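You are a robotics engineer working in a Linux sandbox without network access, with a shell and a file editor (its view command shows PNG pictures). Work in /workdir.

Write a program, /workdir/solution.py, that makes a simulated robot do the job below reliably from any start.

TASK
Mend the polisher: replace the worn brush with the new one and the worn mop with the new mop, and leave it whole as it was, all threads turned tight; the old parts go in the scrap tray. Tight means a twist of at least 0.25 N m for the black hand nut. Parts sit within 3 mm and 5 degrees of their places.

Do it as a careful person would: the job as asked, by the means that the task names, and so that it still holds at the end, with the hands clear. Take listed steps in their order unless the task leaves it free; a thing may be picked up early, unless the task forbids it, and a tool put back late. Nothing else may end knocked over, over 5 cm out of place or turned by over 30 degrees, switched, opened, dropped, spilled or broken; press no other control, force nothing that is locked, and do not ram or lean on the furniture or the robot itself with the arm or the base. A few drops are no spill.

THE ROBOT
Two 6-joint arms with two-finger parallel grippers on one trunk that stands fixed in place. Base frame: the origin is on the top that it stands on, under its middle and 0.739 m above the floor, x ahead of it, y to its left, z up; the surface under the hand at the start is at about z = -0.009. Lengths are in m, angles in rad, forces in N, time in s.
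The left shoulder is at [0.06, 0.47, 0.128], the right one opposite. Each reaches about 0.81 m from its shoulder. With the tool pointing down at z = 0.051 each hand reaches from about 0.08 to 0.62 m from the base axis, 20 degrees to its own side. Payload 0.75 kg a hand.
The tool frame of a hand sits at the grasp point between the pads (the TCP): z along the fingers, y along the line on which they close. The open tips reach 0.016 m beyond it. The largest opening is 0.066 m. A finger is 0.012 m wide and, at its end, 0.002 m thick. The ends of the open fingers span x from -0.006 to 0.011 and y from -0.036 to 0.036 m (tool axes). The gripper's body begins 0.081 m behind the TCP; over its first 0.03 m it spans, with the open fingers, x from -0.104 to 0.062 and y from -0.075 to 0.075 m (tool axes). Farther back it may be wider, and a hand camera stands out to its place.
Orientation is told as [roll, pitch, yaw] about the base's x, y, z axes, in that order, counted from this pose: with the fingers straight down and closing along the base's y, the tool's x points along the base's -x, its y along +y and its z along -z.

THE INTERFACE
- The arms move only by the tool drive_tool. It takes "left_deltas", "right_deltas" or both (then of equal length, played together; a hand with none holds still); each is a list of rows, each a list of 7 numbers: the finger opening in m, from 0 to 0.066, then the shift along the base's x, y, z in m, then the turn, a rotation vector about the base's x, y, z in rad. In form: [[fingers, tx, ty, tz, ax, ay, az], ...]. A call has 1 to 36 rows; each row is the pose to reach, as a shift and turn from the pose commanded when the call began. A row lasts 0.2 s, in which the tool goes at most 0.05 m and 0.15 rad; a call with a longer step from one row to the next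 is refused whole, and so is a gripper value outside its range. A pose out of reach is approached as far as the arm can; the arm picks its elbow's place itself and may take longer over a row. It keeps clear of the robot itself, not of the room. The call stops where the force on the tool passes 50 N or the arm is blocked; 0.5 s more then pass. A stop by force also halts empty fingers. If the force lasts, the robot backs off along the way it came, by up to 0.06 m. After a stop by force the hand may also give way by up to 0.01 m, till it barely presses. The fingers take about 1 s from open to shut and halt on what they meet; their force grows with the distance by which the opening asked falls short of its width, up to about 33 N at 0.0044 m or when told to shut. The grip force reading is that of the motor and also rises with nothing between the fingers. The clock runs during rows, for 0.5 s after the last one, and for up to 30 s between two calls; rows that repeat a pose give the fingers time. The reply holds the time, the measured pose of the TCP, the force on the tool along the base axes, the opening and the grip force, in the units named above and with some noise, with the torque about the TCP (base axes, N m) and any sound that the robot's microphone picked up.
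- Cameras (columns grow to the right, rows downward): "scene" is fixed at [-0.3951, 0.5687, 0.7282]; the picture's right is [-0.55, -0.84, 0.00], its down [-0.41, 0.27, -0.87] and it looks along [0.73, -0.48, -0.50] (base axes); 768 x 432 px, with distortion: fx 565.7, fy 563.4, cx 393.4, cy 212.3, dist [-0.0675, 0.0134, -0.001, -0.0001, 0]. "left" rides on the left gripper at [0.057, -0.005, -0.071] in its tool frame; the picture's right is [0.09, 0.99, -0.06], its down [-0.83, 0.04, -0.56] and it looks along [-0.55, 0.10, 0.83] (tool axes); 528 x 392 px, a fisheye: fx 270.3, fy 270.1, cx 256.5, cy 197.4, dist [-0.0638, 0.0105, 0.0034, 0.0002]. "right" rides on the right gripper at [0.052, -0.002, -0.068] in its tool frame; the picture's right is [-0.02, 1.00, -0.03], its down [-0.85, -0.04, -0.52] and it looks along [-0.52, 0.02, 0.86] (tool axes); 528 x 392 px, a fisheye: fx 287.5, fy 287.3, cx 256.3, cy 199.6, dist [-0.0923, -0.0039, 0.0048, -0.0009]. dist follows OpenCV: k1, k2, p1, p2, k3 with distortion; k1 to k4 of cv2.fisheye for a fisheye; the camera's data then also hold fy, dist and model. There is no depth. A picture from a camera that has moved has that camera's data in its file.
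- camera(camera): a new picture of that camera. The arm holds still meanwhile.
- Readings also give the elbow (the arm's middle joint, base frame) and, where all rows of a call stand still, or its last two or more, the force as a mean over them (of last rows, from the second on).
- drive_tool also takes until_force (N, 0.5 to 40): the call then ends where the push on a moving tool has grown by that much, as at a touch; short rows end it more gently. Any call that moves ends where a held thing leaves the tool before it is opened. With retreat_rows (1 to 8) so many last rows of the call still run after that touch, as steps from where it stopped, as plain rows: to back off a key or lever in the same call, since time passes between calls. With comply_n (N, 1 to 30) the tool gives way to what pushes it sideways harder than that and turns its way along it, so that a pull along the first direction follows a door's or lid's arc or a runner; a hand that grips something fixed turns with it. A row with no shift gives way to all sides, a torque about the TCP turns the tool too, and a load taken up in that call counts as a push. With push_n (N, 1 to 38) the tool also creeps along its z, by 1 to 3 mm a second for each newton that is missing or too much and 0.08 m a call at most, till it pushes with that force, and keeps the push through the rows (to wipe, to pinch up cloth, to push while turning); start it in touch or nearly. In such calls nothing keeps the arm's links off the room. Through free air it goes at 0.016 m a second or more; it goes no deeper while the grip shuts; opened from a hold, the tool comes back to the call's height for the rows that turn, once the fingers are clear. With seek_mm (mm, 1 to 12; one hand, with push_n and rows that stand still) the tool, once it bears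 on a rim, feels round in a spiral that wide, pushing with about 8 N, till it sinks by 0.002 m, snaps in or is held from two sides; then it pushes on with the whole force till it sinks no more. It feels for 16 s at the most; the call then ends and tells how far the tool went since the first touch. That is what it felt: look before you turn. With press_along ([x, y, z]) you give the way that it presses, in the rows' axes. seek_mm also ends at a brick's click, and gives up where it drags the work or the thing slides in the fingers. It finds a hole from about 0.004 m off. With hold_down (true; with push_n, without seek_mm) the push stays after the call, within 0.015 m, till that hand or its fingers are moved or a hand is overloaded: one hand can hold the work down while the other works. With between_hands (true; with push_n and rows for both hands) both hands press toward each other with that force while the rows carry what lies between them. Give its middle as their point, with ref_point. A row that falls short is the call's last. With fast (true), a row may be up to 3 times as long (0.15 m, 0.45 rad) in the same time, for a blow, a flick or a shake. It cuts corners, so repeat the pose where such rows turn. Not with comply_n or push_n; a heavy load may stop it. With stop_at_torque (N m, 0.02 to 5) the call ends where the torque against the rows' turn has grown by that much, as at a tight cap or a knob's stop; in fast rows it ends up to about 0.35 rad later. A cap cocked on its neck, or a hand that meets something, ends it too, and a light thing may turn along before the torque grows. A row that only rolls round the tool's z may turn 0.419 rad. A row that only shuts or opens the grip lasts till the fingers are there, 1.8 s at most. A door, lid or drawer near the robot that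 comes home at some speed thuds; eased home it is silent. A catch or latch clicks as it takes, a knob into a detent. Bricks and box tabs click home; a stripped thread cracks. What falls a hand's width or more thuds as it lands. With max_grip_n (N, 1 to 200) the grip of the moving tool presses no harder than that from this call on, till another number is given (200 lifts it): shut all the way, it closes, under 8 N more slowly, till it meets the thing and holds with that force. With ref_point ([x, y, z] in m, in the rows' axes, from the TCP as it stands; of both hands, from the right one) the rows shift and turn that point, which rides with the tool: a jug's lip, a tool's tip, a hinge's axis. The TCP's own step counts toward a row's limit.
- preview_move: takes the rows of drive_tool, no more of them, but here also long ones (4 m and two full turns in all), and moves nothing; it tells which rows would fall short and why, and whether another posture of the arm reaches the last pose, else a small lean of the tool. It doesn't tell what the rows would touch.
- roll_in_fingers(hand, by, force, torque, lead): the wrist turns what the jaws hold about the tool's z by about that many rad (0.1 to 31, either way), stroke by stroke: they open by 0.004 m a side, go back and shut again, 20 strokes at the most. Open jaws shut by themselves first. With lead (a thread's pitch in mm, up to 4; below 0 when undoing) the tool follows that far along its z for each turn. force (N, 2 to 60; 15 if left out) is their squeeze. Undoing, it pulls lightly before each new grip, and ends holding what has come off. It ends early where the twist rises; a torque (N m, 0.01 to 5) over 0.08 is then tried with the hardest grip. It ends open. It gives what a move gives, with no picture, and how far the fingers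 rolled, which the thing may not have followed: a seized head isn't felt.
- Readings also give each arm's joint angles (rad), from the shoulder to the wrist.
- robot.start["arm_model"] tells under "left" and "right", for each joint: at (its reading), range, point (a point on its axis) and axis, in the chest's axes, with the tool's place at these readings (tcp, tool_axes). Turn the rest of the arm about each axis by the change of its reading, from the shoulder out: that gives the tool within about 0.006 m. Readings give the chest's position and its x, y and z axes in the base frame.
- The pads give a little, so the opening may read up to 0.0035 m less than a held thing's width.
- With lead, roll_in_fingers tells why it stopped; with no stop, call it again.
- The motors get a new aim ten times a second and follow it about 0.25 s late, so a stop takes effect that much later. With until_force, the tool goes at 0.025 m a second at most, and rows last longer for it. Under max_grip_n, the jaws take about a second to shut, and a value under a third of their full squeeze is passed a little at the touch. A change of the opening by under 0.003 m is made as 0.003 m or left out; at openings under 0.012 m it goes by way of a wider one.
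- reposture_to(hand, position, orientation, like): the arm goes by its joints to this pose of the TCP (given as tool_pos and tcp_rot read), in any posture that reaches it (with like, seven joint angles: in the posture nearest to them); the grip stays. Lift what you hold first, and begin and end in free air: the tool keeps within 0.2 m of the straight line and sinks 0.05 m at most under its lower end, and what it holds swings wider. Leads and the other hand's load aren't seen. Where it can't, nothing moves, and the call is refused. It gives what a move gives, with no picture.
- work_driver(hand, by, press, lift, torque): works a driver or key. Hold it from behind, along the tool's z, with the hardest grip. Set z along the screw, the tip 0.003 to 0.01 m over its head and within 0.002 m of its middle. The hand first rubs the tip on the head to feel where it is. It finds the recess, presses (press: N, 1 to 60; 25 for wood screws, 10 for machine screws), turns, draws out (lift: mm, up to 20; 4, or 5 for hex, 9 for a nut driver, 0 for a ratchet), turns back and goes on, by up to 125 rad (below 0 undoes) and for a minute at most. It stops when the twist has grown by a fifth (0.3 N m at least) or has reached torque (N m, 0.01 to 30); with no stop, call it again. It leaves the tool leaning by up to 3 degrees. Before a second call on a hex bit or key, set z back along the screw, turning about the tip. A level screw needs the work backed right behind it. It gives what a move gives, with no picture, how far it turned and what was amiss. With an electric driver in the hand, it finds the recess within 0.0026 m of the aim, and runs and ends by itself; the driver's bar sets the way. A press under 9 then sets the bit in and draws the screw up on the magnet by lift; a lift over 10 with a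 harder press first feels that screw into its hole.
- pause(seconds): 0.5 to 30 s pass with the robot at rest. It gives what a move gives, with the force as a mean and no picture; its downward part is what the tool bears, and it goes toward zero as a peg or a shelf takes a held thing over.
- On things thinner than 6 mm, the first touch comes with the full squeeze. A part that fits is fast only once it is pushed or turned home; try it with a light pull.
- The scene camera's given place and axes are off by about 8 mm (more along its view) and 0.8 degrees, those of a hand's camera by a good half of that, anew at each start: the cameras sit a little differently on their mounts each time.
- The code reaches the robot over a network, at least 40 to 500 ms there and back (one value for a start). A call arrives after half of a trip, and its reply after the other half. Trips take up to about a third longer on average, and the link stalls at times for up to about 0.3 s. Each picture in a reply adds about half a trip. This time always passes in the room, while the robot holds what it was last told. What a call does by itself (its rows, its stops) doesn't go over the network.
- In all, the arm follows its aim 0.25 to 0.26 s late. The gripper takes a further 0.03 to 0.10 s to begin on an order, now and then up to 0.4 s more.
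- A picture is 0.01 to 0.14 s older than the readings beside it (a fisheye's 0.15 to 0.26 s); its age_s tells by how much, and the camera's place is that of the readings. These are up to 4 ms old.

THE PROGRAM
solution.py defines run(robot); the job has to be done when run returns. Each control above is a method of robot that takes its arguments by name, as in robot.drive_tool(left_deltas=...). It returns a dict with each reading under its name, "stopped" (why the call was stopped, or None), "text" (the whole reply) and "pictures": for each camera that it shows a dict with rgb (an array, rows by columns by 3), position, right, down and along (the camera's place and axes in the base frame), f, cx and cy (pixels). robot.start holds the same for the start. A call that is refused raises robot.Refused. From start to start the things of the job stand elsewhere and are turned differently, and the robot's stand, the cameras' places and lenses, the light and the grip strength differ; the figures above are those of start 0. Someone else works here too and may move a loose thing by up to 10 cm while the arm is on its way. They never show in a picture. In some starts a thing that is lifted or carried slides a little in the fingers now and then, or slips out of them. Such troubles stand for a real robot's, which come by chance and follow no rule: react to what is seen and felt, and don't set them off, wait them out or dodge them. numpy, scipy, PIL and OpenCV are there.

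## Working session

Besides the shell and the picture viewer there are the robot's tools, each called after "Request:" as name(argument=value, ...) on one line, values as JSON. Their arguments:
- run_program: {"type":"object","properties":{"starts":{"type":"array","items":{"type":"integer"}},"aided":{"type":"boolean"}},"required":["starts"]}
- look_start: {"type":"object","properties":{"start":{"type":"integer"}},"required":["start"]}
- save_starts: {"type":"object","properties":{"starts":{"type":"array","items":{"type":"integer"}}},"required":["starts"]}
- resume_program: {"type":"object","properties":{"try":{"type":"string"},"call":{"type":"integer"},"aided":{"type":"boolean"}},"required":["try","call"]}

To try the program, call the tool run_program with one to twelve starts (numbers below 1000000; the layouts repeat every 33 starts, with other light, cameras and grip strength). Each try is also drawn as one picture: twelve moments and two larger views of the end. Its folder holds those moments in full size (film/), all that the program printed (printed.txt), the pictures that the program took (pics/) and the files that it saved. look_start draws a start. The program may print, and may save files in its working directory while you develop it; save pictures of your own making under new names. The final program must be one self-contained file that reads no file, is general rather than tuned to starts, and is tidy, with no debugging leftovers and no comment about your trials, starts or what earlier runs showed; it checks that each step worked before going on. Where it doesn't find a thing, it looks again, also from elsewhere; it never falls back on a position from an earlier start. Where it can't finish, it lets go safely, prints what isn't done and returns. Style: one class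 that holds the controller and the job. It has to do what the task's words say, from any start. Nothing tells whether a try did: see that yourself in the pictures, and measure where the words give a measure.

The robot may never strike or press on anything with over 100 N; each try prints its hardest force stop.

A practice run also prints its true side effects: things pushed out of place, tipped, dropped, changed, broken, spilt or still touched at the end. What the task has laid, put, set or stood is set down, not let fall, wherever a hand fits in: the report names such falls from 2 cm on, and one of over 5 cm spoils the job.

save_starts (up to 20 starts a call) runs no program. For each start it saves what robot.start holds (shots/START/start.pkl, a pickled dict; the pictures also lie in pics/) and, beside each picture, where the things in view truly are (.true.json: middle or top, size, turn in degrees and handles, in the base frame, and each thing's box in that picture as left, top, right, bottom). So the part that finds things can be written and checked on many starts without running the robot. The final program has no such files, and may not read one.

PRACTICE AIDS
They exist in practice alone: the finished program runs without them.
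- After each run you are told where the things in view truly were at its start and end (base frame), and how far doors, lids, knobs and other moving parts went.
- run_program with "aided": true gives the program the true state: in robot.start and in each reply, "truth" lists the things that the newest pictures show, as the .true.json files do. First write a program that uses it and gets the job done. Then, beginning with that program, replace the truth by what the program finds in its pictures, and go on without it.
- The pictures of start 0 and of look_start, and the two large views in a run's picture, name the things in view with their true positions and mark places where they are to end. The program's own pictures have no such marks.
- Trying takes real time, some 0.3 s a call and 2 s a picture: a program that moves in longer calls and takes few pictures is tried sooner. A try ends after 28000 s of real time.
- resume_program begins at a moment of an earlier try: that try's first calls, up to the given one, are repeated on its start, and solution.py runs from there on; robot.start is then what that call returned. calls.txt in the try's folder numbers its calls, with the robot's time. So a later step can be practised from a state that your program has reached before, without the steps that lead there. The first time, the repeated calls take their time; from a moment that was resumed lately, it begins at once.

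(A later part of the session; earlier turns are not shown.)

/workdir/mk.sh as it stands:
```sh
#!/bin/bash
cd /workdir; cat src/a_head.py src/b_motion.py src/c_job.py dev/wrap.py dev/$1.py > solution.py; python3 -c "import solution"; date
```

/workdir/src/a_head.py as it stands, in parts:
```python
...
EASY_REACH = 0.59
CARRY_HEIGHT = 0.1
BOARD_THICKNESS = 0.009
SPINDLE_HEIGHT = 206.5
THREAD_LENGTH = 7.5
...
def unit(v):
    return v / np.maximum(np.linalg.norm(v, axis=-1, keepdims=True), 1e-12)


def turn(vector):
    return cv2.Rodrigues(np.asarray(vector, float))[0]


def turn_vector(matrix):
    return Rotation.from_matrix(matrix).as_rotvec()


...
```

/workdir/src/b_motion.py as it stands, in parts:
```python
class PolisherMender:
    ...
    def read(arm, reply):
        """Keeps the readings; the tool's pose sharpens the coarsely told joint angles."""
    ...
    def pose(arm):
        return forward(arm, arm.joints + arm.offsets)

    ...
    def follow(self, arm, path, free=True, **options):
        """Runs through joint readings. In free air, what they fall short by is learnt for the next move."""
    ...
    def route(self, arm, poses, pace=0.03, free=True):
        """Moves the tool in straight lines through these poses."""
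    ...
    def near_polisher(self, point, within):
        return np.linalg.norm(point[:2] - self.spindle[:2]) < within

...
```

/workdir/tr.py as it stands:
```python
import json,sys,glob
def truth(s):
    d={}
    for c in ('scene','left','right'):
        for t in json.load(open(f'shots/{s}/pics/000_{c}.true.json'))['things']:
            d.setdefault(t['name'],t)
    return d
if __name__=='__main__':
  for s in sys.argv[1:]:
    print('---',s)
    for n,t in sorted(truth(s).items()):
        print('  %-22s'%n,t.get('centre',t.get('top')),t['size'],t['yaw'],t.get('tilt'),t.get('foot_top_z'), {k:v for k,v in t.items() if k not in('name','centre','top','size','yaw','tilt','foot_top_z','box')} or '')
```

```bash
cd /workdir && cat src/b_motion.py
```

```text
class PolisherMender:
    """The arms' controller and the job. Poses are true ones, in the calibrated frame of their arm."""

    def __init__(self, robot):
        self.robot = robot
        self.left, self.right = self.new_arm("left", 0.3), self.new_arm("right", 0.0)
        self.scale = 1.0
        self.spindle = np.array([0.0, 0, 0, 0, 0, 0, 0.975])
        self.board = 0.0
        self.nut_rise = 0.0
        self.mounted = [BLACK_BRUSH, WORN_BRUSH, WORN_MOP, FLANGE, NUT]
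        self.places = {}

    # Readings and motion

    def new_arm(self, side, easy_lean):
        start = self.robot.start
        model, picture = start["arm_model"][side], start["pictures"][side]
        arm = SimpleNamespace(
            side=side, chest=np.array([0, 0, start["chest position"][2]]),
            axes=unit(np.array(model["axis"])[JOINTS]), points=np.array(model["point"])[JOINTS],
            limits=np.array(model["range"])[JOINTS],
            model_joints=np.array(model["at"])[JOINTS], model_tcp=np.array(model["tcp"]),
            model_axes=orthonormal(model["tool_axes"]), offsets=np.zeros(6),
            opening=WIDE_OPEN, easy_lean=easy_lean, trims=np.zeros((2, 6)), command_known=False, held=None)
        arm.shoulder = arm.points[1] + arm.chest
        arm.points[5] = arm.model_tcp
        arm.axes[5] = arm.model_axes[:, 2] * np.sign(arm.model_axes[:, 2] @ arm.axes[5])
        self.read(arm, start)
        arm.command = arm.goal = arm.joints
        position, axes = self.pose(arm)
        arm.camera = SimpleNamespace(
            lens={key: picture[key] for key in ("f", "fy", "cx", "cy", "dist")},
            eye=axes.T @ (picture["position"] - position),
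            axes=axes.T @ orthonormal([picture["right"], picture["down"], picture["along"]]))
        return arm

    @staticmethod
    def read(arm, reply):
        """Keeps the readings; the tool's pose sharpens the coarsely told joint angles."""
        joints = np.array(reply[f"{arm.side}_joint angles"])[JOINTS]
        axes = Rotation.from_euler("xyz", reply[f"{arm.side}_tcp_rot"]).as_matrix() @ FINGERS_DOWN
        at, rot, jacobian = forward(arm, joints, True)
        error = np.r_[reply[f"{arm.side}_tool_pos"] - at, turn_vector(axes @ rot.T)]
        weighted = jacobian.T * np.repeat([12.0, 1.0], 3)
        arm.joints = joints + np.linalg.solve(weighted @ jacobian + np.eye(6), weighted @ error)
        arm.gap = reply[f"{arm.side}_finger_gap"]
        arm.force = np.array(reply[f"{arm.side}_wrist_force"])
        arm.torque = np.array(reply[f"{arm.side}_ft_torque"])

    @staticmethod
    def pose(arm):
        return forward(arm, arm.joints + arm.offsets)

    @staticmethod
    def heading(arm, point):
        return np.arctan2(point[1] - arm.shoulder[1], point[0] - arm.shoulder[0])

    def drive(self, arm, commands, **options):
        """Sends one row for each set of joint angles; tells why the robot stopped, if it did."""
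        for first in range(0, len(commands), 36):
            origin, axes = forward(arm, arm.command)
            poses = [forward(arm, joints) for joints in commands[first:first + 36]]
            rows = [[float(value) for value in (arm.opening, *(at - origin), *turn_vector(rot @ axes.T))]
                    for at, rot in poses]
            reply = self.robot.drive_tool(**{f"{arm.side}_deltas": rows}, **options)
            self.read(arm, reply)
            if arm.gap < 0.015 or "left the tool" in (reply["stopped"] or ""):
                arm.held = None
            if reply["stopped"]:
                arm.command, arm.goal, arm.command_known = arm.joints, arm.joints, False
                return reply["stopped"]
            arm.command = commands[first + len(rows) - 1]
        return None

    def command_pose(self, arm, position, axes):
        """Rows count from the commanded pose; where that isn't known, this commands one outright."""
        arm.command = inverse(arm, position, axes, arm.joints)
        self.read(arm, self.robot.reposture_to(
            hand=arm.side, position=position.tolist(), like=np.insert(arm.command, 2, 0).tolist(),
            orientation=Rotation.from_matrix(axes @ FINGERS_DOWN).as_euler("xyz").tolist()))
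        arm.goal, arm.command_known = arm.joints, True

    @staticmethod
    def lead(arm, joints, way):
        """How far each joint's command has to lie ahead of it, for its sag and its friction."""
        position, axes = forward(arm, joints)
        load = np.hypot(*(position - WRIST_TO_TCP * axes[:, 2] - arm.shoulder)[:2])
        return load * SAG + way * (DEAD_BAND + load * LOAD_BAND) + np.where(way > 0, *arm.trims)

    def follow(self, arm, path, free=True, **options):
        """Runs through joint readings. In free air, what they fall short by is learnt for the next move."""
        commands, turned_at, way = [], arm.goal, np.zeros(6)
        for joints in path:
            moved = joints - turned_at
            way = np.where(np.abs(moved) > LEAST_STEP, np.sign(moved), way)
            turned_at = np.where(moved * way > 0, joints, turned_at)
            commands.append(joints + np.where(way, self.lead(arm, joints, way), arm.command - arm.goal))
        arm.goal = path[-1]
        stopped = self.drive(arm, commands + commands[-1:], **options)
        if free:
            learnt = 0.7 * (arm.goal - arm.joints) * [way > 0, way < 0]
            arm.trims, arm.goal = np.clip(arm.trims + learnt, -0.012, 0.012), arm.joints
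        return stopped

    def route(self, arm, poses, pace=0.03, free=True):
        """Moves the tool in straight lines through these poses."""
        if not arm.command_known:
            self.command_pose(arm, *forward(arm, arm.joints))
        path = [arm.goal + arm.offsets]
        for position, axes in poses:
            at, rot = forward(arm, path[-1])
            shift, twist = position - at, turn_vector(axes @ rot.T)
            count = int(max(np.linalg.norm(shift) / pace, np.linalg.norm(twist) / 0.1)) + 1
            for part in np.arange(1, count + 1) / count:
                path.append(inverse(arm, at + part * shift, turn(part * twist) @ rot, path[-1]))
        if not all(elbow_clear(arm, joints) for joints in path[1:]):
            raise RuntimeError("the elbow would come too near the wall")
        stopped = self.follow(arm, np.array(path[1:]) - arm.offsets, free)
        if stopped:
            raise RuntimeError(stopped)

    def line(self, arm, position, axes, pace=0.03, free=True):
        self.route(arm, [(position, axes)], pace, free)

    def shift(self, arm, by, pace=0.01):
        """Moves the tool on where it may touch something; tells how far it stays behind."""
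        position, axes = forward(arm, arm.goal + arm.offsets)
        self.line(arm, position + by, axes, pace, free=False)
        return (position + by - self.pose(arm)[0]) @ unit(by)

    def roll(self, arm, angle, pace=0.39, **options):
        """Turns the wrist alone to this angle, clockwise as seen from above."""
        count = int(abs(angle - arm.goal[5]) / pace) + 1
        path = np.linspace(arm.goal, np.r_[arm.goal[:5], angle], count + 1)[1:]
        return self.follow(arm, path, free=False, **options)

    def lean_for(self, arm, point):
        """How far the fingers lean outward at this point: more where the arm is stretched."""
        heading = self.heading(arm, point)
        lean = np.clip(2.5 * (np.hypot(*(point - arm.shoulder)[:2]) - 0.26), -0.25, arm.easy_lean)
        while lean < 0.8 and EASY_REACH < np.linalg.norm(
                point - WRIST_TO_TCP * tool_axes(heading, lean)[:, 2] - arm.shoulder):
            lean += 0.01
        return lean

    def travel(self, arm, position, axes=None):
        """Goes up, across and down to a pose, round the polisher if that is in the way."""
        if axes is None:
            axes = tool_axes(self.heading(arm, position), self.lean_for(arm, position))
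        at, rot = self.pose(arm)
        across = (position - at) * [1, 1, 0]
        if np.linalg.norm(across) < 0.04:
            height = max(at[2], position[2])
        else:
            height = max([CARRY_HEIGHT] + [end[2] for end in (at, position) if self.near_polisher(end, 0.1)])
        first, last = np.maximum(at, [-1, -1, height]), np.maximum(position, [-1, -1, height])
        poses = [(first, rot), (last, axes), (position, axes)]
        part = (self.spindle[:3] - at) @ across / (across @ across + 1e-9)
        passing = first + part * (last - first)
        if 0 < part < 1 and self.near_polisher(passing, 0.2) and height < self.spindle[2]:
            passing[:2] = self.spindle[:2] + 0.2 * unit(passing[:2] - self.spindle[:2])
            poses.insert(1, (passing, turn(part * turn_vector(axes @ rot.T)) @ rot))
        self.route(arm, poses)

    def near_polisher(self, point, within):
        return np.linalg.norm(point[:2] - self.spindle[:2]) < within

    def centre(self, arm, point, target, within=0.0005):
        """Brings a point that rides with the tool over the target, by the two joints that stick least."""
        for _ in range(10):
            position, axes, jacobian = forward(arm, arm.joints + arm.offsets, True)
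            error = (target - position - axes @ point)[:2]
            if np.linalg.norm(error) < within:
                break
            levers = jacobian[:3] + np.cross(jacobian[3:].T, axes @ point).T
            step = np.zeros(6)
            step[[0, 4]] = np.linalg.solve(levers[:2, [0, 4]], error)
            step[np.abs(step) * np.linalg.norm(levers, axis=0) < 0.7 * within] = 0
            self.follow(arm, [arm.joints + step])

    def set_fingers(self, arm, opening, force=200):
        arm.opening, arm.held = min(opening, WIDE_OPEN), None
        self.drive(arm, [arm.command], max_grip_n=force)

    # Seeing

    def look(self, arm):
        rgb = np.ascontiguousarray(self.robot.camera(camera=arm.side)["pictures"][arm.side]["rgb"], np.uint8)
        return self.place_view(arm, SimpleNamespace(rgb=rgb, tone=tone(rgb), lens=arm.camera.lens,
                                                    joints=arm.joints, gap=arm.gap))

    @staticmethod
    def place_view(arm, view):
        position, axes = forward(arm, view.joints + arm.offsets)
        view.eye, view.axes = position + axes @ arm.camera.eye, axes @ arm.camera.axes
        view.clear = unhidden(arm.camera, view.gap, view.rgb.shape[:2])
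        view.field = edge_field(view.tone) * view.clear[..., None]
        return view

    def calibrate(self, arm, views):
        """Finds the joints' offsets and the camera's seat.

        They are those at which rays to the same spot meet and the fingers are where they are seen.
        """
        a, b, rays_a, rays_b, weight = matched_rays(views)
        told = arm.camera
        blend = np.mean([view.tone for view in views], 0)
        fingers = SimpleNamespace(tone=blend, clear=np.ones(blend.shape[:2], np.uint8), **vars(told))
        points, tangents = finger_edges(WIDE_OPEN)
        shifts = lattice(*[span(0.012, 0.0008)] * 3).reshape(-1, 3)
        x, y = edge_normals(fingers, points, tangents)[1].T
        field = sample(edge_field(blend / 2), project(fingers, points - shifts[:, None]))
        shift = shifts[(field[..., 0] @ (x * x - y * y) + field[..., 1] @ (2 * x * y)).argmax()]
        pixels, normals = edge_normals(fingers, points - shift, tangents)
        beside, trust = nearest_edges(fingers, pixels, normals, 3)

        def unpack(values):
            return np.r_[0, values[:5]], SimpleNamespace(lens=told.lens, eye=told.eye + values[5:8],
                                                         axes=turn(values[8:]) @ told.axes)

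        def misfit(values):
            offsets, camera = unpack(values)
            at, rot = map(np.array, zip(*(forward(arm, view.joints + offsets) for view in views)))
            eyes, axes = at + rot @ camera.eye, rot @ camera.axes
            first, second = np.einsum("nij,nj->ni", axes[a], rays_a), np.einsum("nij,nj->ni", axes[b], rays_b)
            plane, other = np.cross(eyes[a] - eyes[b], first), np.cross(eyes[a] - eyes[b], second)
            apart = (plane * second).sum(1) / np.sqrt((plane ** 2 + other ** 2).sum(1))
            off_finger = ((project(camera, points) - pixels) * normals).sum(1) - beside
            return np.r_[told.lens["f"] * weight * apart, trust * off_finger]

        doubt = np.r_[0.006, 0.006, [0.05] * 3, [0.004] * 3, [0.005] * 3]
        values = np.r_[np.zeros(5), shift, np.zeros(3)]
        for slack in np.repeat([15, 5, 1.5, 0.7, 0.5], 4):
            error = misfit(values)
            slopes = np.array([misfit(values + nudge) - error for nudge in np.diag(1e-3 * doubt)]) * 1e3
            weighted = slopes / (slack + error ** 2 / slack) ** 2
            values = values - doubt * np.linalg.solve(weighted @ slopes.T + np.eye(11),
                                                      weighted @ error + values / doubt)
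        if np.mean(np.abs(misfit(values)) < 0.7) < 0.25:
            raise RuntimeError(f"the {arm.side} arm's pictures don't agree with each other")
        arm.offsets, arm.camera = unpack(values)
        arm.limits = arm.limits + arm.offsets[:, None]
        return [self.place_view(arm, view) for view in views]
```

```bash
cd /workdir && cat src/c_job.py
```

```text
    def calibrate_round(self, arm, point):
        """Calibrates the arm on pictures taken from all round a point; returns them."""
        heading, views = self.heading(arm, point), []
        for back, aside, above, lean, roll in [
                (0.15, 0, 0.12, 0.1, 0), (0.07, 0.07, 0.06, 0.2, -0.7), (0.03, 0.09, 0.09, 0.35, -1.2),
                (0.06, 0.04, 0.12, 0.4, -0.6), (0.08, 0, 0.08, 0.5, 0), (0.04, -0.09, 0.08, 0.3, 1.2),
                (0.08, -0.08, 0.05, 0.2, 0.7), (0.13, 0, 0.02, 0.1, 0), (0.09, 0, -0.01, 0.55, 0),
                (0.05, 0, 0.055, 0.3, 0)]:
            spot = point + turn(heading * UP) @ [-back, aside, above]
            self.line(arm, spot, tool_axes(heading, max(lean, self.lean_for(arm, spot)), roll))
            views.append(self.look(arm))
        return self.calibrate(arm, views)

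    def views_from(self, arm, spot):
        """Two pictures from one spot, with the camera swung to either side."""
        self.travel(arm, spot)
        arm.opening, views = WIDE_OPEN, []
        for angle in (-0.75, 0.75):
            self.roll(arm, angle)
            views.append(self.look(arm))
        self.roll(arm, 0)
        return views

    def find_polisher(self):
        """Roughly where the spindle's tip is, going by the polisher's green body."""
        arm = self.right
        ground = lattice(0.35 + span(0.25, 0.004), span(0.35, 0.004), [0.04])[:, :, 0]
        for spot in ([0.22, -0.22, 0.34], [0.25, -0.12, 0.36], [0.32, -0.25, 0.34]):
            self.travel(arm, np.array(spot), tool_axes(self.heading(arm, spot), 0.15))
            colours, shown = plan_view(self.look(arm), ground)
            greenness = np.log(colours + 8) @ [-0.7, 1, -0.3]
            green = shown & (greenness > np.percentile(greenness[shown], 75) + 0.1)
            cover = cv2.GaussianBlur(green * 1.0, (0, 0), 10)
            if cover.max() > 0.25:
                body = green & (np.linalg.norm(ground - ground.reshape(-1, 3)[cover.argmax()], axis=2) < 0.15)
                return np.r_[np.percentile(ground[body][:, :2], [3, 97], axis=0).mean(0), 1e-3 * SPINDLE_HEIGHT]
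        raise RuntimeError("the polisher isn't to be seen")

    def seat(self, part):
        """The state of a part that is on the spindle, or of the next one once it is there."""
        below = self.mounted[:self.mounted.index(part)] if part in self.mounted else self.mounted
        top = STACK_BOTTOM + sum(other.height for other in below) + part.height + self.nut_rise * (part is NUT)
        return np.r_[on_part(self.spindle, top * UP), self.spindle[3:]]

    def fit_stack(self, views, across, upward, scale_doubt=0.0):
        """Fits the spindle and what is on it to the pictures; tells whether they show it."""
        shape = stack_of([part for part in self.mounted if part is not NUT])
        nut_top = STACK_BOTTOM + sum(part.height for part in self.mounted)
        with_nut = NUT in self.mounted
        if with_nut:
            shape.cover = NUT.raised(nut_top + self.nut_rise).tiers
        state = best_shift(shape, self.spindle, views[::1 + len(views) // 4], across, upward, 0.002)
        state = refine(shape, state, views, [0.01, 0.01, 0.3 * upward, 0, 0, 0, scale_doubt])
        self.note('stack', state, agreement(shape, state, views))
        if agreement(shape, state, views)[0] < 0.25:
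            return False
        if with_nut:
            nut = np.r_[on_part(state, nut_top * UP), 0, 0, 0, state[6]]
            rises = np.arange(-1, 18, 0.5)[:, None] * 1e-3 * UP
            turns = np.arange(8) * np.pi / 24
            scores = np.array([agreement(NUT, nut + yaw * np.eye(7)[5], views, rises) for yaw in turns])
            yaw, rise = np.unravel_index(scores.argmax(), scores.shape)
            found = refine(NUT, nut + np.r_[rises[rise], 0, 0, turns[yaw], 0], views,
                           [0, 0, 0.002, 0, 0, 0.1, 0], (3, 2, 2))
            self.note('nut', (found[2] - nut[2]) * 1e3 / state[6], found[5], agreement(NUT, found, views))
            if agreement(NUT, found, views)[0] < 0.2:
                return False
            self.nut_rise, state[5] = (found[2] - nut[2]) * 1e3 / state[6], found[5]
        self.spindle, self.scale = state, state[6]
        return True

    def check_stack(self):
        """Looks afresh where the spindle is and whether the right parts are on it."""
        views = self.views_from(self.right, self.spindle[:3] + 0.045 * UP)
        if not (self.fit_stack(views, 0.012, 0.002) or self.fit_stack(views, 0.12, 0.002)):
            self.spindle[:2] = self.find_polisher()[:2]
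            if not self.fit_stack(self.views_from(self.right, self.spindle[:3] + 0.06 * UP), 0.06, 0.004):
                raise RuntimeError("the spindle doesn't look as it should")

    def survey(self):
        for arm in (self.left, self.right):
            self.command_pose(arm, *self.rest_pose(arm))
        self.spindle[:3] = self.find_polisher()
        if not self.fit_stack(self.calibrate_round(self.right, self.spindle[:3]), 0.05, 0.026, 0.03):
            raise RuntimeError("the polisher's spindle isn't to be seen")
        self.board = self.spindle[2] - 1e-3 * self.scale * SPINDLE_HEIGHT
        self.rest(self.right)
        self.calibrate_round(self.left, np.array([0.33, 0.22, 0.2]))
        self.rest(self.left)

    def rest_pose(self, arm):
        spot = np.array([0.28, 0.78 * arm.shoulder[1], 0.3])
        return spot, tool_axes(self.heading(arm, spot))

    def rest(self, arm):
        self.travel(arm, *self.rest_pose(arm))

    def fit_lying(self, part, views, near, across):
        """The state of a part that lies upright near a point, if the pictures show it there."""
        state = np.r_[near[:2], self.board + 1e-3 * self.scale * part.height, 0, 0, 0, self.scale]
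        state = best_shift(part, state, views, across, 0.009, 0.003)
        tilts = [(0, 0)] + [0.17 * np.array([np.cos(way), np.sin(way)]) for way in np.arange(6) * np.pi / 3]
        fits = [best_shift(part, np.r_[state[:3], tilt, 0, self.scale], views, 0.003, 0.003, 0.0015) for tilt in tilts]
        state = max(fits, key=lambda fit: agreement(part, fit, views)[0])
        state = refine(part, state, views, [0.005, 0.005, 0.005, 0.1, 0.1, 0.5, 0])
        self.note('lying', part.name, state, agreement(part, state, views), colouring(part, state, views), self.robot.truth.get(NAMES[part.name]))
        coloured = not part.marks or colouring(part, state, views)[0] > 0.25
        return state if coloured and agreement(part, state, views)[0] > 0.3 else None

    def find_lying(self, arm, part):
        """Finds a part on the table: where it was last, or else from higher up; then from close by."""
        side = np.sign(arm.shoulder[1])
        lookouts = [np.array([x, side * y, 0.25]) for x, y in [(0.27, 0.31), (0.18, 0.17), (0.33, 0.38), (0.35, 0.24)]]
        for lookout in [None] * (part in self.places) + lookouts:
            if lookout is None:
                state = self.places[part]
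            else:
                state = self.fit_lying(part, self.views_from(arm, lookout), lookout + [0.06, -0.06 * side, 0], 0.27)
            for _ in range(3):
                if state is None:
                    break
                spot = np.r_[state[:2], self.board + 0.06 + 1e-3 * part.height]
                views = self.views_from(arm, spot)
                state = self.fit_lying(part, views, spot, 0.025)
                if state is not None:
                    self.places[part] = state
                    return state
                state = self.fit_lying(part, views, spot, 0.13)
        raise RuntimeError(f"the {part.name} isn't to be seen lying upright")

    def find_tray(self):
        """The scrap tray's middle, the direction of its length and the pictures that show it."""
        arm = self.right
        ground = lattice(0.33 + span(0.3, 0.002), -0.33 + span(0.27, 0.002), [self.board + 0.025])[:, :, 0]
        for spot in ([0.29, -0.34, 0.27], [0.35, -0.32, 0.3], [0.25, -0.28, 0.32]):
            views = self.views_from(arm, np.array(spot))
            red = np.any([shown & (redness(colours) > 0.8) for colours, shown in
                          (plan_view(view, ground) for view in views)], 0)
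            count, labels = cv2.connectedComponents(red.astype(np.uint8))
            if count > 1:
                patch = ground[labels == 1 + np.bincount(labels.ravel())[1:].argmax()]
                middle, size, angle = cv2.minAreaRect(1e3 * patch[:, :2].astype(np.float32))
                self.note('tray', middle, size, angle, self.robot.truth.get('scrap tray'))
                if 95 < min(size) < 175 and 190 < max(size) < 290:
                    angle = np.radians(angle + 90 * (size[0] < size[1]))
                    return 1e-3 * np.array(middle), np.array([np.cos(angle), np.sin(angle)]), views
        raise RuntimeError("the scrap tray isn't to be seen")

    def free_spot(self, arm, wish, radius):
        """The spot nearest to the wished one with bare table all round it."""
        views = self.views_from(arm, np.r_[wish + [0.03, 0], 0.18])
        ground = lattice(0.11 + span(0.13, 0.002), wish[1] + span(0.17, 0.002), [self.board - 0.005])[:, :, 0]
        seen, taken = False, False
        for view in views:
            colours, shown = plan_view(view, ground)
            shade = np.log(cv2.medianBlur(colours, 3) + 6)
            shade = shade - np.median(shade[shown & (np.abs(ground[..., 0] - 0.09) < 0.04)], 0)
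            unlike = (np.ptp(shade, axis=2) > 0.17) | (shade.mean(2) < -1)
            seen, taken = seen | shown, taken | shown & unlike
        bare = cv2.medianBlur((seen & ~taken).astype(np.uint8), 3)
        room = 0.002 * cv2.distanceTransform(np.pad(bare, 1), cv2.DIST_L2, 5)[1:-1, 1:-1] - radius
        off = np.linalg.norm(ground[..., :2] - wish, axis=2)
        best = (np.minimum(room, 0.025) - 0.1 * off - (off > 0.08)).argmax()
        self.note('spot', ground.reshape(-1, 3)[best], room.flat[best]); cv2.imwrite(f'bare{self.robot.n}.png', np.hstack([np.dstack([bare * 255] * 3), colours[..., ::-1]]))
        if room.flat[best] < 0:
            raise RuntimeError("there is no free place on the table")
        return ground.reshape(-1, 3)[best, :2]

    # Handling parts

    def grip_pose(self, part, state, heading, lean):
        """The tool's pose with the fingers round a part's top tier, as deep as they go."""
        axis = part_axes(state)[:, 2]
        axes = turn_onto(UP, axis) @ tool_axes(heading, lean)
        waist = -0.5e-3 * self.scale * part.tiers[0][1]
        depth = 1e-3 * self.scale * (NUT.height - 2) if part is NUT else 2 * waist
        beyond = (depth - waist - TIP_HALF_WIDTH * abs(np.sin(lean))) / np.cos(lean)
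        return state[:3] - waist * axis - axes @ (FINGER_TIP - beyond * UP), axes

    def reach_down(self, arm, position, axes, point, within):
        """Comes down from above to a pose, keeping one point of the tool over its place there."""
        riding = axes.T @ (point - position)
        self.travel(arm, position + 0.03 * UP, axes)
        self.line(arm, position + 0.018 * UP, axes, 0.006)
        self.centre(arm, riding, point, within)
        self.shift(arm, (position[2] - self.pose(arm)[0][2] - 0.001) * UP, 0.006)

    def grasp(self, arm, part, state, lean):
        position, axes = self.grip_pose(part, state, self.heading(arm, state), lean)
        width = 2e-3 * self.scale * part.tiers[0][0]
        arm.opening = width + (0.009 if part is FLANGE else 0.014)
        self.reach_down(arm, position, axes, state[:3], 0.0008)
        if self.pose(arm)[0][2] > position[2] + 0.001:
            self.shift(arm, -0.003 * UP)
        self.show(arm, 'grasp', (position, axes), NAMES[part.name])
        self.set_fingers(arm, 0)
        self.show(arm, 'shut', (position, axes), NAMES[part.name])
        if abs(arm.gap + 0.002 - width) > 0.003:
            raise RuntimeError(f"the fingers didn't get the {part.name}")
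        self.hold(arm, part, state)

    def hold(self, arm, part, state):
        """Notes where in the hand a part is: its top, and its axes with y along the fingers' closing."""
        position, axes = self.pose(arm)
        axis = unit(axes.T @ part_axes(state)[:, 2] * [1, 0, 1])
        arm.held = SimpleNamespace(part=part, top=axes.T @ (state[:3] - position) * [1, 0, 1],
                                   axes=np.c_[np.cross([0, 1, 0], axis), [0, 1, 0], axis])

    def check_grip(self, arm):
        """Looks how the held part sits in the fingers now."""
        held, view = arm.held, self.look(arm)
        view.eye, view.axes = held.axes.T @ (arm.camera.eye - held.top), held.axes.T @ arm.camera.axes
        shifts = lattice(span(0.005, 0.0005), [0], span(0.012, 0.0005)).reshape(-1, 3)
        states = [np.r_[0, 0, 0, 0, tilt, np.pi / 6 * turned, self.scale]
                  for tilt in span(0.2, 0.1) for turned in range(1 + (held.part is NUT))]
        scores = np.array([agreement(held.part, state, [view], shifts) - 0.1 * abs(state[4]) for state in states])
        state, shift = np.unravel_index(scores.argmax(), scores.shape)
        state = refine(held.part, states[state] + np.r_[shifts[shift], np.zeros(4)], [view],
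                       [0.002, 0.0003, 0.003, 0.005, 0.05, 0.3, 0], (3, 3, 2, 2, 2))
        self.note('inhand', held.part.name, state * 1e3, agreement(held.part, state, [view]))
        if agreement(held.part, state, [view])[0] < 0.2:
            raise RuntimeError(f"the {held.part.name} doesn't sit right in the fingers")
        held.top, held.axes = held.top + held.axes @ state[:3], held.axes @ turn([state[3], state[4], 0])

    def foot(self, arm):
        """The middle of the held part's underside, in tool axes."""
        return arm.held.top - 1e-3 * self.scale * arm.held.part.height * arm.held.axes[:, 2]

    def upright_pose(self, arm, foot):
        """The tool's pose at which the held part stands upright on this point."""
        for swing in np.arange(0, 2, 0.25):
            axes = turn((self.heading(arm, foot) + swing) * UP) @ arm.held.axes.T
            position = foot - axes @ self.foot(arm)
            above = np.maximum(position, [-1, -1, CARRY_HEIGHT + 0.01]) - 0.012 * unit(foot - arm.shoulder)
            if elbow_clear(arm, inverse(arm, above, axes, arm.joints)):
                break
        return position, axes

    def let_go(self, arm, height):
        """Opens the fingers a little and draws the hand straight up to this height."""
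        self.set_fingers(arm, arm.gap + 0.012)
        position, axes = self.pose(arm)
        self.line(arm, np.r_[position[:2], max(height, position[2] + 0.02)], axes, 0.015)

    def set_down(self, arm, spot, level):
        """Carries the held part to a spot and lowers it till it stands."""
        part = arm.held.part
        position, axes = self.upright_pose(arm, np.r_[spot, level])
        self.travel(arm, position + 0.025 * UP, axes)
        self.line(arm, position + 0.012 * UP, axes, 0.007)
        for step in [0.012] + [0.004] * 6:
            if self.shift(arm, -step * UP, 0.004) > 0.0035:
                break
        self.show(arm, 'set down', (position, axes), NAMES[part.name])
        self.places[part] = spot
        self.let_go(arm, position[2] + 0.04)

    def take_off(self, part):
        """Draws the top part off the spindle."""
        arm = self.right
        self.check_stack()
        clear = self.spindle[:3] + (1e-3 * self.scale * part.height + 0.016) * UP
        self.grasp(arm, part, self.seat(part), self.lean_for(arm, clear))
        self.draw_up(arm, clear[2])

    def draw_up(self, arm, height):
        position, axes = self.pose(arm)
        for level in np.linspace(position[2] + 0.008, height, int((height - position[2]) / 0.025) + 2):
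            self.line(arm, np.r_[position[:2], level], axes, 0.008, free=False)
            self.show(arm, 'up', (np.r_[position[:2], level], axes), 'shoe polisher')
            if self.pose(arm)[0][2] < level - 0.009:
                raise RuntimeError(f"the {self.mounted[-1].name} sticks on the spindle")
        self.mounted.pop()

    def put_on(self, part):
        """Picks a part up from the table and slides it down the spindle to its seat."""
        arm = self.right
        self.check_stack()
        lean = self.lean_for(arm, self.spindle[:3] + (1e-3 * self.scale * part.height + 0.025) * UP)
        self.grasp(arm, part, self.find_lying(arm, part), lean)
        self.shift(arm, 0.012 * UP)
        self.check_grip(arm)
        tip = self.spindle[:3]
        self.travel(arm, *self.upright_pose(arm, tip + 0.022 * UP))
        self.check_grip(arm)
        self.check('over spindle')
        self.line(arm, *self.upright_pose(arm, tip + 0.005 * UP), 0.005)
        self.centre(arm, self.foot(arm), tip, 0.0004)
        seat = self.seat(part)[2] - 1e-3 * self.scale * part.height
        while True:
            position, axes = self.pose(arm)
            foot = position + axes @ self.foot(arm)
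            step = 0.005 if foot[2] > tip[2] - 0.02 else np.clip(foot[2] - seat, 0.004, 0.015)
            lag = self.shift(arm, -step * UP, 0.004)
            self.show(arm, f'down {(foot - tip) * 1e3} lag {lag * 1e3:.1f}', None, NAMES[part.name])
            if lag > 0.005 or foot[2] < seat - 0.006:
                break
        self.note('seat', (seat - tip[2]) * 1e3, self.robot.truth.get('shoe polisher'))
        if foot[2] > seat + 0.004:
            raise RuntimeError(f"the {part.name} doesn't go down the spindle")
        self.mounted.append(part)
        self.let_go(arm, tip[2] + 0.04)

    # The nut

    def over_nut(self, rise):
        """Puts the open fingers round the nut, with the wrist's axis through its head."""
        arm = self.right
        head = on_part(self.seat(NUT), (rise - self.nut_rise - 6.5) * UP)
        axes = tool_axes(self.heading(arm, head), self.lean_for(arm, head + 0.02 * UP))
        arm.opening = 0.048
        self.reach_down(arm, head - 0.003 * axes[:, 2], axes, head, 0.001)

    def face_nut(self):
        """Looks how high the nut stands, and centres the wrist's axis on it."""
        arm = self.right
        self.roll(arm, 0)
        if not self.fit_stack([self.look(arm)], 0.006, 0):
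            raise RuntimeError("the nut isn't on the spindle")
        head = on_part(self.seat(NUT), -6.5 * UP)
        position, axes = self.pose(arm)
        arm.goal = arm.joints
        self.centre(arm, (head - position) @ axes[:, 2] * UP, head, 0.0008)
        self.show(arm, 'faced', None, 'black hand nut')

    def stroke(self, begin, end, force, **options):
        """Turns the nut with the wrist from one angle to another, and lets go of it."""
        arm = self.right
        self.roll(arm, begin)
        self.set_fingers(arm, 0, force)
        stopped = self.roll(arm, end, **options)
        self.show(arm, f'stroke {begin:.2f} {end:.2f}', None, 'black hand nut')
        self.set_fingers(arm, 0.048)
        return stopped

    def unscrew_nut(self):
        arm = self.right
        self.check_stack()
        self.over_nut(0.6 * THREAD_LENGTH)
        self.face_nut()
        self.stroke(0.5, -0.5, 200, pace=0.15)
        for _ in range(14):
            self.face_nut()
            left = 2 * np.pi * (THREAD_LENGTH - self.nut_rise * self.scale) / THREAD_PITCH
            if left > FULL_STROKE / 2:
                length = min(FULL_STROKE, left - 1)
                self.stroke(length / 2, -length / 2, 12)
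                continue
            self.stroke(max(left, 0.9), -0.9, 12)
            self.face_nut()
            self.set_fingers(arm, 0)
            self.hold(arm, NUT, self.seat(NUT))
            position, axes = self.pose(arm)
            arm.goal = arm.joints
            lag = self.shift(arm, 0.007 * UP, 0.003)
            self.show(arm, f'pull {lag}', None, 'black hand nut')
            if lag < 0.004:
                return self.draw_up(arm, position[2] + 0.022)
            self.line(arm, position, axes, free=False)
            self.set_fingers(arm, 0.048)
        raise RuntimeError("the nut doesn't come off")

    # The job

    def park(self, part, wish, take):
        spot = self.free_spot(self.right, np.array(wish), 0.025)
        take()
        self.check('taken')
        self.set_down(self.right, spot, self.board - BOARD_THICKNESS)

    def scrap(self, part, end):
        arm = self.right
        middle, along, _ = self.find_tray()
        self.take_off(part)
        self.set_down(arm, middle + 0.05 * end * along * np.sign(along[0]), self.board + 0.004)

    def bring(self, part):
        arm = self.left
        self.rest(self.right)
        spot = self.free_spot(arm, np.array([0.11, 0.02]), 0.048)
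        state = self.find_lying(arm, part)
        self.grasp(arm, part, state, self.lean_for(arm, state[:3]))
        self.set_down(arm, spot, self.board - BOARD_THICKNESS)
        self.rest(arm)
```

```bash
cd /workdir && cat dev/wrap.py dev/x6.py dev/mock.py
```

```text
import time as _tm, pickle as _pk, os as _os, sys as _sys, traceback as _tb
np.set_printoptions(precision=4, suppress=True, linewidth=200)
NAMES={'hand nut':'black hand nut','flange':'steel flange','new mop':'new mop','worn mop':'worn mop','new brush':'new brush','worn brush':'worn brush'}
class _Spy:
    def __init__(s, robot, n=0):
        s.r=robot; s.start=robot.start; s.Refused=robot.Refused; s.n=n; s.log=[]; s.truth={}; s.t=0; s.out=open('notes.txt','w'); s.last={}; s.eat(robot.start)
    def eat(s,rep):
        for t in rep.get('truth') or []: s.truth[t['name']]=t
        s.t=rep.get('t',s.t); s.last.update(rep)
    def __getattr__(s,name):
        def call(**kw):
            rep=getattr(s.r,name)(**kw); s.n+=1; s.eat(rep)
            f=_sys._getframe(1); st=[]
            while f and len(st)<8: st.append(f.f_code.co_name); f=f.f_back
            s.log.append((s.n,name,kw,{k:v for k,v in rep.items() if k!='pictures'},st))
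            if rep.get('stopped'): print(s.n,s.t,'STOP',rep['stopped'],st[:6],file=s.out,flush=True)
            return rep
        return call
class _P(_pk.Pickler):
    def persistent_id(s,o): return o.name if isinstance(o,Shape) else None
class _U(_pk.Unpickler):
    def persistent_load(s,n): return [v for v in globals().values() if isinstance(v,Shape) and v.name==n][0]
def load(f): return _U(open(f,'rb')).load()
class Dev(PolisherMender):
    def note(s,*a): print(s.robot.n,s.robot.t,*[(x['centre'],x['foot_top_z'],x['yaw'],x['tilt']) if isinstance(x,dict) else x for x in a],file=s.robot.out,flush=True)
    def show(s,arm,tag='',goal=None,thing=None):
        p,R=s.pose(arm); t=s.robot.truth.get(thing)
        s.note(tag,'p',p,*(('e',((p-goal[0])*1e3).round(1),np.degrees(turn_vector(R@goal[1].T)).round(1)) if goal else ()),'F',arm.force,'T',arm.torque,'gap',arm.gap,*((t['centre'],t['foot_top_z'],t['yaw'],t['tilt']) if t else ()))
    def look(s,arm):
        v=super().look(arm); v.n=s.robot.n; v.side=arm.side; v.truth=dict(s.robot.truth); v.by=[f.name for f in _tb.extract_stack()[-6:-1]]; v.mounted=list(s.mounted); v.spindle=s.spindle; v.held=arm.held and SimpleNamespace(**vars(arm.held)); _VIEWS.append({k:x for k,x in vars(v).items() if k not in('tone','field','clear')}); return v
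    def follow(s,arm,path,free=True,**k):
        q0=arm.joints; r=super().follow(arm,path,free,**k); _MOVES.append((s.robot.n,arm.side,free,arm.command_known,q0,path[-1],arm.joints,arm.command,np.sign(path[-1]-(path[-2] if len(path)>1 else q0))*(np.abs(path[-1]-(path[-3] if len(path)>2 else q0))>.008),arm.trims)); return r
    def check(s,name):
        _P(open(f'ck_{s.robot.n}.pkl','wb')).dump({k:v for k,v in vars(s).items() if k!='robot'}); s.note('CHECKPOINT',name,_tm.strftime('%X'))
_VIEWS=[]; _MOVES=[]
def run(robot):
    if RESUME:
        m=Dev.__new__(Dev); vars(m).update(load(f'/workdir/runs/{RESUME[0]}/ck_{RESUME[1]}.pkl')); m.robot=_Spy(robot,RESUME[1])
    else: m=Dev(_Spy(robot))
    try: experiment(m)
    except Exception: _tb.print_exc(limit=-3,file=_sys.stdout); _tb.print_exc(file=m.robot.out)
    finally:
        _P(open('log.pkl','wb')).dump(dict(log=m.robot.log,views=_VIEWS,moves=_MOVES,state={k:v for k,v in vars(m).items() if k!='robot'})); m.robot.out.flush()
RESUME=None
def experiment(m):
    m.survey(); m.check('surveyed')
    m.park(NUT,(.115,-.17),m.unscrew_nut); m.check('nut parked')
    m.park(FLANGE,(.095,-.105),lambda:m.take_off(FLANGE)); m.check('flange parked')
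    m.scrap(WORN_MOP,1); m.check('mop scrapped')
    m.scrap(WORN_BRUSH,-1); m.check('brush scrapped')
    m.bring(NEW_BRUSH); m.check('brush brought')
    m.put_on(NEW_BRUSH); m.check('brush on')
    m.bring(NEW_MOP); m.check('mop brought')
    m.put_on(NEW_MOP); m.check('mop on')
    m.put_on(FLANGE); m.check('flange on')
    m.nut_rise=7.5
    m.put_on(NUT); m.check('nut on')
    m.check_stack()
# crude offline stand-in: ideal arm, upright cylinders, to test the job's logic and reach
import sys,pickle,os,time; sys.path.insert(0,'/workdir')
import solution as S
from solution import *
from tr import truth
COL={'hand nut':[(25,25,25)]*2,'flange':[(120,120,125)]*2,'new mop':[(150,40,30),(225,220,205)],'worn mop':[(140,40,30),(130,115,85)],'new brush':[(200,150,60),(150,70,25)],'worn brush':[(200,150,60),(60,45,30)],'black brush':[(200,150,60),(20,20,20)],'spindle':[(150,150,155)]*4}
class Mock:
    class Refused(Exception): pass
    def __init__(s,n,events=()):
        os.chdir('/workdir'); s.start=pickle.load(open(f'shots/{n}/start.pkl','rb')); T=s.T=truth(n); s.m=PolisherMender(s); s.t=0; s.events=dict(events); s.n=0
        p=T['shoe polisher']; s.board=p['foot_top_z'][0]; s.tip=np.r_[p['centre'][:2],p['foot_top_z'][1]]; s.s=(s.tip[2]-s.board)/.2065; s.k=s.s*1e-3
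        s.P={SPINDLE:s.tip.copy()}; z=-124.5
        for q in (BLACK_BRUSH,WORN_BRUSH,WORN_MOP,FLANGE,NUT): z+=q.height; s.P[q]=s.tip+z*s.k*UP
        for q,d in ((NEW_BRUSH,(.3,.15)),(NEW_MOP,(.25,.35))):
            t=T.get(q.name); s.P[q]=np.r_[t['centre'][:2] if t else d,s.board+q.height*s.k]
        s.tray=T.get('scrap tray',dict(centre=[.35,-.32],yaw=90)); s.held={'left':None,'right':None}; s.thread=True; s.seat=s.P[NUT][2]; s.tq=0; s.minel=0; s.carry=0
        for a in (s.m.left,s.m.right): a.cmd=a.joints.copy(); a.gap=.066
    def reply(s,stop=None):
        r={'stopped':stop,'t':round(s.t,1),'text':''}
        for a in (s.m.left,s.m.right):
            p,R=forward(a,a.joints); d=a.side
            r.update({d+'_tool_pos':p,d+'_tcp_rot':Rotation.from_matrix(R@FINGERS_DOWN).as_euler('xyz'),d+'_joint angles':np.insert(a.joints,2,0),d+'_finger_gap':a.gap,d+'_wrist_force':[0,0,0],d+'_ft_torque':[0,0,s.tq]})
        r['truth']=[dict(name=NAMES.get(q.name,'shoe polisher'),centre=p.round(3),foot_top_z=0,yaw=0,tilt=0) for q,p in s.P.items()]
        return r
    def floor(s,q):
        p=s.P[q]
        if np.hypot(*(p-s.tip)[:2])<.04:
            if np.hypot(*(p-s.tip)[:2])>.003 and p[2]-q.height*s.k>s.tip[2]-.012: return s.tip[2]
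            return max(x[2] for o,x in s.P.items() if o not in (q,SPINDLE) and np.hypot(*(x-s.tip)[:2])<.01 and x[2]<p[2])+(.0075 if q is NUT else 0)
        return s.board-.009 if p[0]<.16 else s.board+.004*(p[1]<-.2)
    def reposture_to(s,hand,position,orientation,like):
        a=getattr(s.m,hand); a.cmd=a.joints=inverse(a,np.array(position),Rotation.from_euler('xyz',orientation).as_matrix()@FINGERS_DOWN,a.joints); s.t+=2; return s.reply()
    def pause(s,seconds): s.t+=seconds; return s.reply()
    def drive_tool(s,stop_at_torque=None,max_grip_n=None,**k):
        side='left' if 'left_deltas' in k else 'right'; a=getattr(s.m,side); rows=np.array(k[side+'_deltas']); p0,R0=forward(a,a.cmd); prev=(p0,R0); assert len(rows)<=36; s.t+=.7
        for row in rows:
            s.t+=.2; p,R=p0+row[1:4],turn(row[4:])@R0; dv=turn_vector(R@prev[1].T); pure=np.linalg.norm(np.cross(dv,R[:,2]))<.002 and np.linalg.norm(p-prev[0])<1e-4
            if np.linalg.norm(p-prev[0])>.05 or np.linalg.norm(dv)>(.419 if pure else .15) or not 0<=row[0]<=.066: raise s.Refused('step')
            prev=p,R; a.cmd=inverse(a,p,R,a.cmd); old=a.joints
            a.joints=np.clip(a.joints,a.cmd-s.m.lead(a,a.cmd,np.ones(6)),a.cmd-s.m.lead(a,a.cmd,-np.ones(6))); p,R=forward(a,a.joints); h=s.held[side]
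            if side=='right': s.minel=min(s.minel,(a.shoulder+turn((a.joints-a.model_joints)[0]*a.axes[0])@turn((a.joints-a.model_joints)[1]*a.axes[1])@(a.points[2]-a.points[1]))[1])
            if h and row[0]>.02:
                if not(h[0] is NUT and s.thread):
                    f=s.floor(h[0])+h[0].height*s.k
                    if s.P[h[0]][2]-f>.004: print('FALL',h[0].name,s.P[h[0]][2]-f)
                    s.P[h[0]][2]=f
                    if np.hypot(*(s.P[h[0]]-s.tip)[:2])<.006 and f-h[0].height*s.k<s.tip[2]-.001: s.P[h[0]][:2]=s.tip[:2]
                h=s.held[side]=None; s.tq=0
            if not h:
                a.gap=row[0]
                if row[0]<.02:
                    tip=p+R@FINGER_TIP; c=[q for q,x in s.P.items() if q is not SPINDLE and np.hypot(*(x-tip)[:2])<.01 and .003<x[2]-tip[2]<.028]
                    if c: q=max(c,key=lambda q:s.P[q][2]); s.held[side]=(q,R.T@(s.P[q]-p)); a.gap=2*q.tiers[0][0]*s.k-.002
                    s.t+=.9
            else:
                q=h[0]; x=p+R@h[1]; d=(a.joints-old)[5]/2/np.pi*.0015
                if q is NUT and not s.thread and d>2e-5 and np.linalg.norm(x-np.r_[s.tip[:2],s.seat+.0075])<.003: s.thread=True; s.P[q]=np.r_[s.tip[:2],s.seat+.0075]
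                if q is NUT and s.thread:
                    z=s.P[q][2]-d; s.tq=max(0,s.tq+(s.seat-z)*1e4) if z<s.seat else 0; s.P[q][2]=max(z,s.seat); s.thread=z<s.seat+.0075; fix=s.P[q][2]-x[2]
                    if stop_at_torque and s.tq>stop_at_torque: s.tq=min(s.tq,stop_at_torque+.05); a.cmd=a.joints; return s.reply('torque')
                else:
                    s.P[q]=x; fix=max(0,s.floor(q)+q.height*s.k-x[2]); s.P[q]=x+fix*UP
                    if x[2]>.07 and np.hypot(*(x-s.tip)[:2])>.16 and s.events.pop('drop '+side+' '+q.name,0):
                        s.P[q][2]=s.floor(q)+q.height*s.k; s.held[side]=None; a.gap=0; a.cmd=a.joints; return s.reply('the held thing left the tool')
                if abs(fix)>1e-4: a.joints=inverse(a,p+fix*UP,R,a.joints)
            for q in s.P:
                if np.linalg.norm(s.P[q]-p)<.15 and ('move '+q.name) in s.events: s.P[q]=s.P[q]+np.r_[s.events.pop('move '+q.name),0]
        return s.reply()
    def camera(s,camera):
        a=getattr(s.m,camera); p,R=forward(a,a.joints); e=(p+R@a.camera.eye).astype('f'); s.n+=1
        if not hasattr(a,'rays'): a.rays=sight_lines(a.camera.lens,lattice(np.arange(392.),np.arange(528.))[...,::-1]).reshape(-1,3).astype('f')
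        D=a.rays@(R@a.camera.axes).T.astype('f'); D[:,2]=np.minimum(D[:,2],-1e-3); dep=(s.board-.005-e[2])/D[:,2]; G=e+D*dep[:,None]
        im=np.where(((G[:,0]>.17)&(G[:,0]<.48)&(np.abs(G[:,1])<.36))[:,None],[95.,105,100],[190.,170,120])
        G=(e+D*((s.board+.025-e[2])/D[:,2])[:,None]-np.r_[s.tray['centre'][:2],0])@turn(np.radians(s.tray['yaw'])*UP); im[(np.abs(G[:,0])<.065)&(np.abs(G[:,1])<.12)]=[150,38,30]
        C=[(s.tip,.08,s.board,s.board+.07,(50,85,65),())]+[(x,t[0]*s.k,x[2]+t[1]*s.k,x[2]+t[2]*s.k,COL[q.name][i],[(r*s.k,COL[q.name][0] if r>8 else (5,5,5)) for r,z in q.rings if abs(z-t[2])<2]) for q,x in s.P.items() for i,t in enumerate(q.tiers)]
        for x,r,z0,z1,col,rings in C:
            c=np.r_[x[:2],(z0+z1)/2]-e; I=np.nonzero((D@c)**2>c@c-r*r-(z1-z0)**2/4)[0]; d=D[I]; o=(e-x)[:2]
            A=(d[:,:2]**2).sum(1); B=d[:,:2]@o; disc=B*B-A*(o@o-r*r); sq=np.sqrt(np.maximum(disc,0)); t0=(-B-sq)/A; t1=(-B+sq)/A; ta=(z1-e[2])/d[:,2]; tb=(z0-e[2])/d[:,2]
            t=np.maximum(t0,ta); ok=(disc>0)&(t<np.minimum(t1,tb))&(t<dep[I]+.02*(z0<s.board))&(t>0); cc=np.where((ta>t0)[:,None],1,.55)*np.array(col)
            for rr,c2 in rings: cc[(ta>t0)&(np.linalg.norm(o+d[:,:2]*t[:,None],axis=1)<rr)]=c2
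            im[I[ok]]=cc[ok]; dep[I[ok]]=t[ok]-.02*(z0<s.board)*0
        return {'pictures':{camera:{'rgb':im.reshape(392,528,3).astype(np.uint8)}}}
if __name__=='__main__':
    Dev.calibrate=lambda s,arm,views: views
    ev=eval(os.environ.get('EV','{}'))
    for n in map(int,sys.argv[1:]):
        t0=time.time(); r=Mock(n,ev); os.makedirs('/tmp/mock',exist_ok=True); os.chdir('/tmp/mock'); S.run(r)
        print(n,'t',round(r.t),'pics',r.n,'elbow %.3f'%r.minel,'on:',[q.name for q,x in r.P.items() if np.hypot(*(x-r.tip)[:2])<.003][2:],'rise %.1f'%((r.P[NUT][2]-r.seat)*1e3),'cpu',round(time.time()-t0),flush=True)
```

View /workdir/start0/pics/000_scene.png

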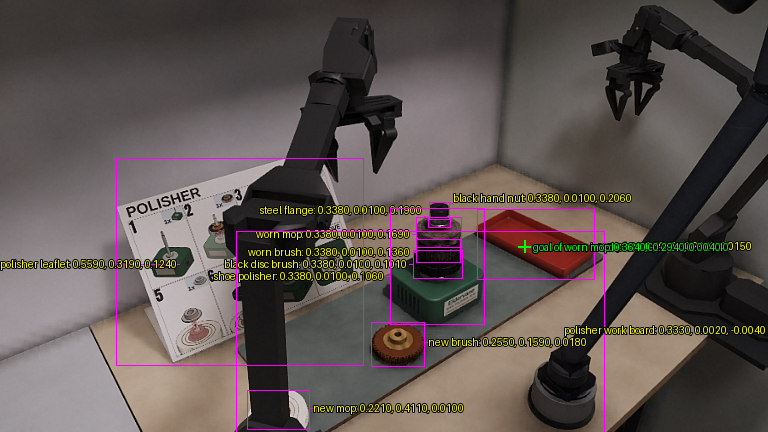

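```bash
cd /workdir && python3 - <<'E'
import re
s=open('src/b_motion.py').read()
a=s.index('        at, rot = self.pose(arm)\n        across'); b=s.index('    def near_polisher')
s=s[:a]+'''        at, rot = self.pose(arm)
        length = np.linalg.norm((position - at)[:2])
        height = CARRY_HEIGHT if length > 0.04 else max(at[2], position[2])
        first, last = np.maximum(at, [-1, -1, height]), np.maximum(position, [-1, -1, height])
        part = np.clip((self.spindle[:2] - at[:2]) @ (position - at)[:2] / (length ** 2 + 1e-9), 0, 1)
        passing = first + part * (last - first)
        if self.near_polisher(at, 0.1) or self.near_polisher(position, 0.1):
            part = POLISHER_BERTH / max(length, POLISHER_BERTH)
            part = part if first[2] > last[2] else 1 - part
            passing = np.maximum(first + part * (last - first), [-1, -1, max(first[2], last[2])])
        elif 0 < part < 1 and self.near_polisher(passing, POLISHER_BERTH) and passing[2] < self.spindle[2] + 0.03:
            passing[:2] = self.spindle[:2] + POLISHER_BERTH * unit(passing[:2] - self.spindle[:2])
        between = turn(part * turn_vector(axes @ rot.T)) @ rot
        self.route(arm, [(first, rot), (passing, between), (last, axes), (position, axes)])

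'''+s[b:]
s=s.replace('''            count = int(max(np.linalg.norm(shift) / pace, np.linalg.norm(twist) / 0.1)) + 1
            for part in np.arange(1, count + 1) / count:
''','''            count = int(max(np.linalg.norm(shift) / pace, np.linalg.norm(twist) / 0.1) + 0.999)
            for part in np.linspace(0, 1, count + 1)[1:]:
''').replace('stopped = self.follow(arm, np.array(path[1:]) - arm.offsets, free)','stopped = self.follow(arm, np.array(path[1:] or path) - arm.offsets, free)')
open('src/b_motion.py','w').write(s)
s=open('src/a_head.py').read()
s=s.replace('CARRY_HEIGHT = 0.1\n','CARRY_HEIGHT = 0.1\nPOLISHER_BERTH = 0.19\n')
open('src/a_head.py','w').write(s)
E
./mk.sh x6; nproc; python3 dev/mock.py 17 2>&1 | tail -12
```

```text
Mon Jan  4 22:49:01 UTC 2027
2
[ WARN:0@3.531] global loadsave.cpp:1063 imwrite_ Unsupported depth image for selected encoder is fallbacked to CV_8U.
17 t 557 pics 83 elbow -0.513 on: ['flange', 'hand nut', 'new brush', 'new mop'] rise 7.5 cpu 20
```

```bash
cd /workdir && sed -i "s/np.hstack(\[np.dstack(\[bare \* 255\] \* 3), colours\[..., ::-1\]\]))/np.hstack([np.dstack([bare * 255] * 3), colours[..., ::-1].clip(0, 255)]).astype(np.uint8))/" src/c_job.py && ./mk.sh x6 && (nohup python3 dev/mock.py $(seq 0 32) > /tmp/mockall.txt 2>&1 &)
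```

```text
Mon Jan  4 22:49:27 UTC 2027
```

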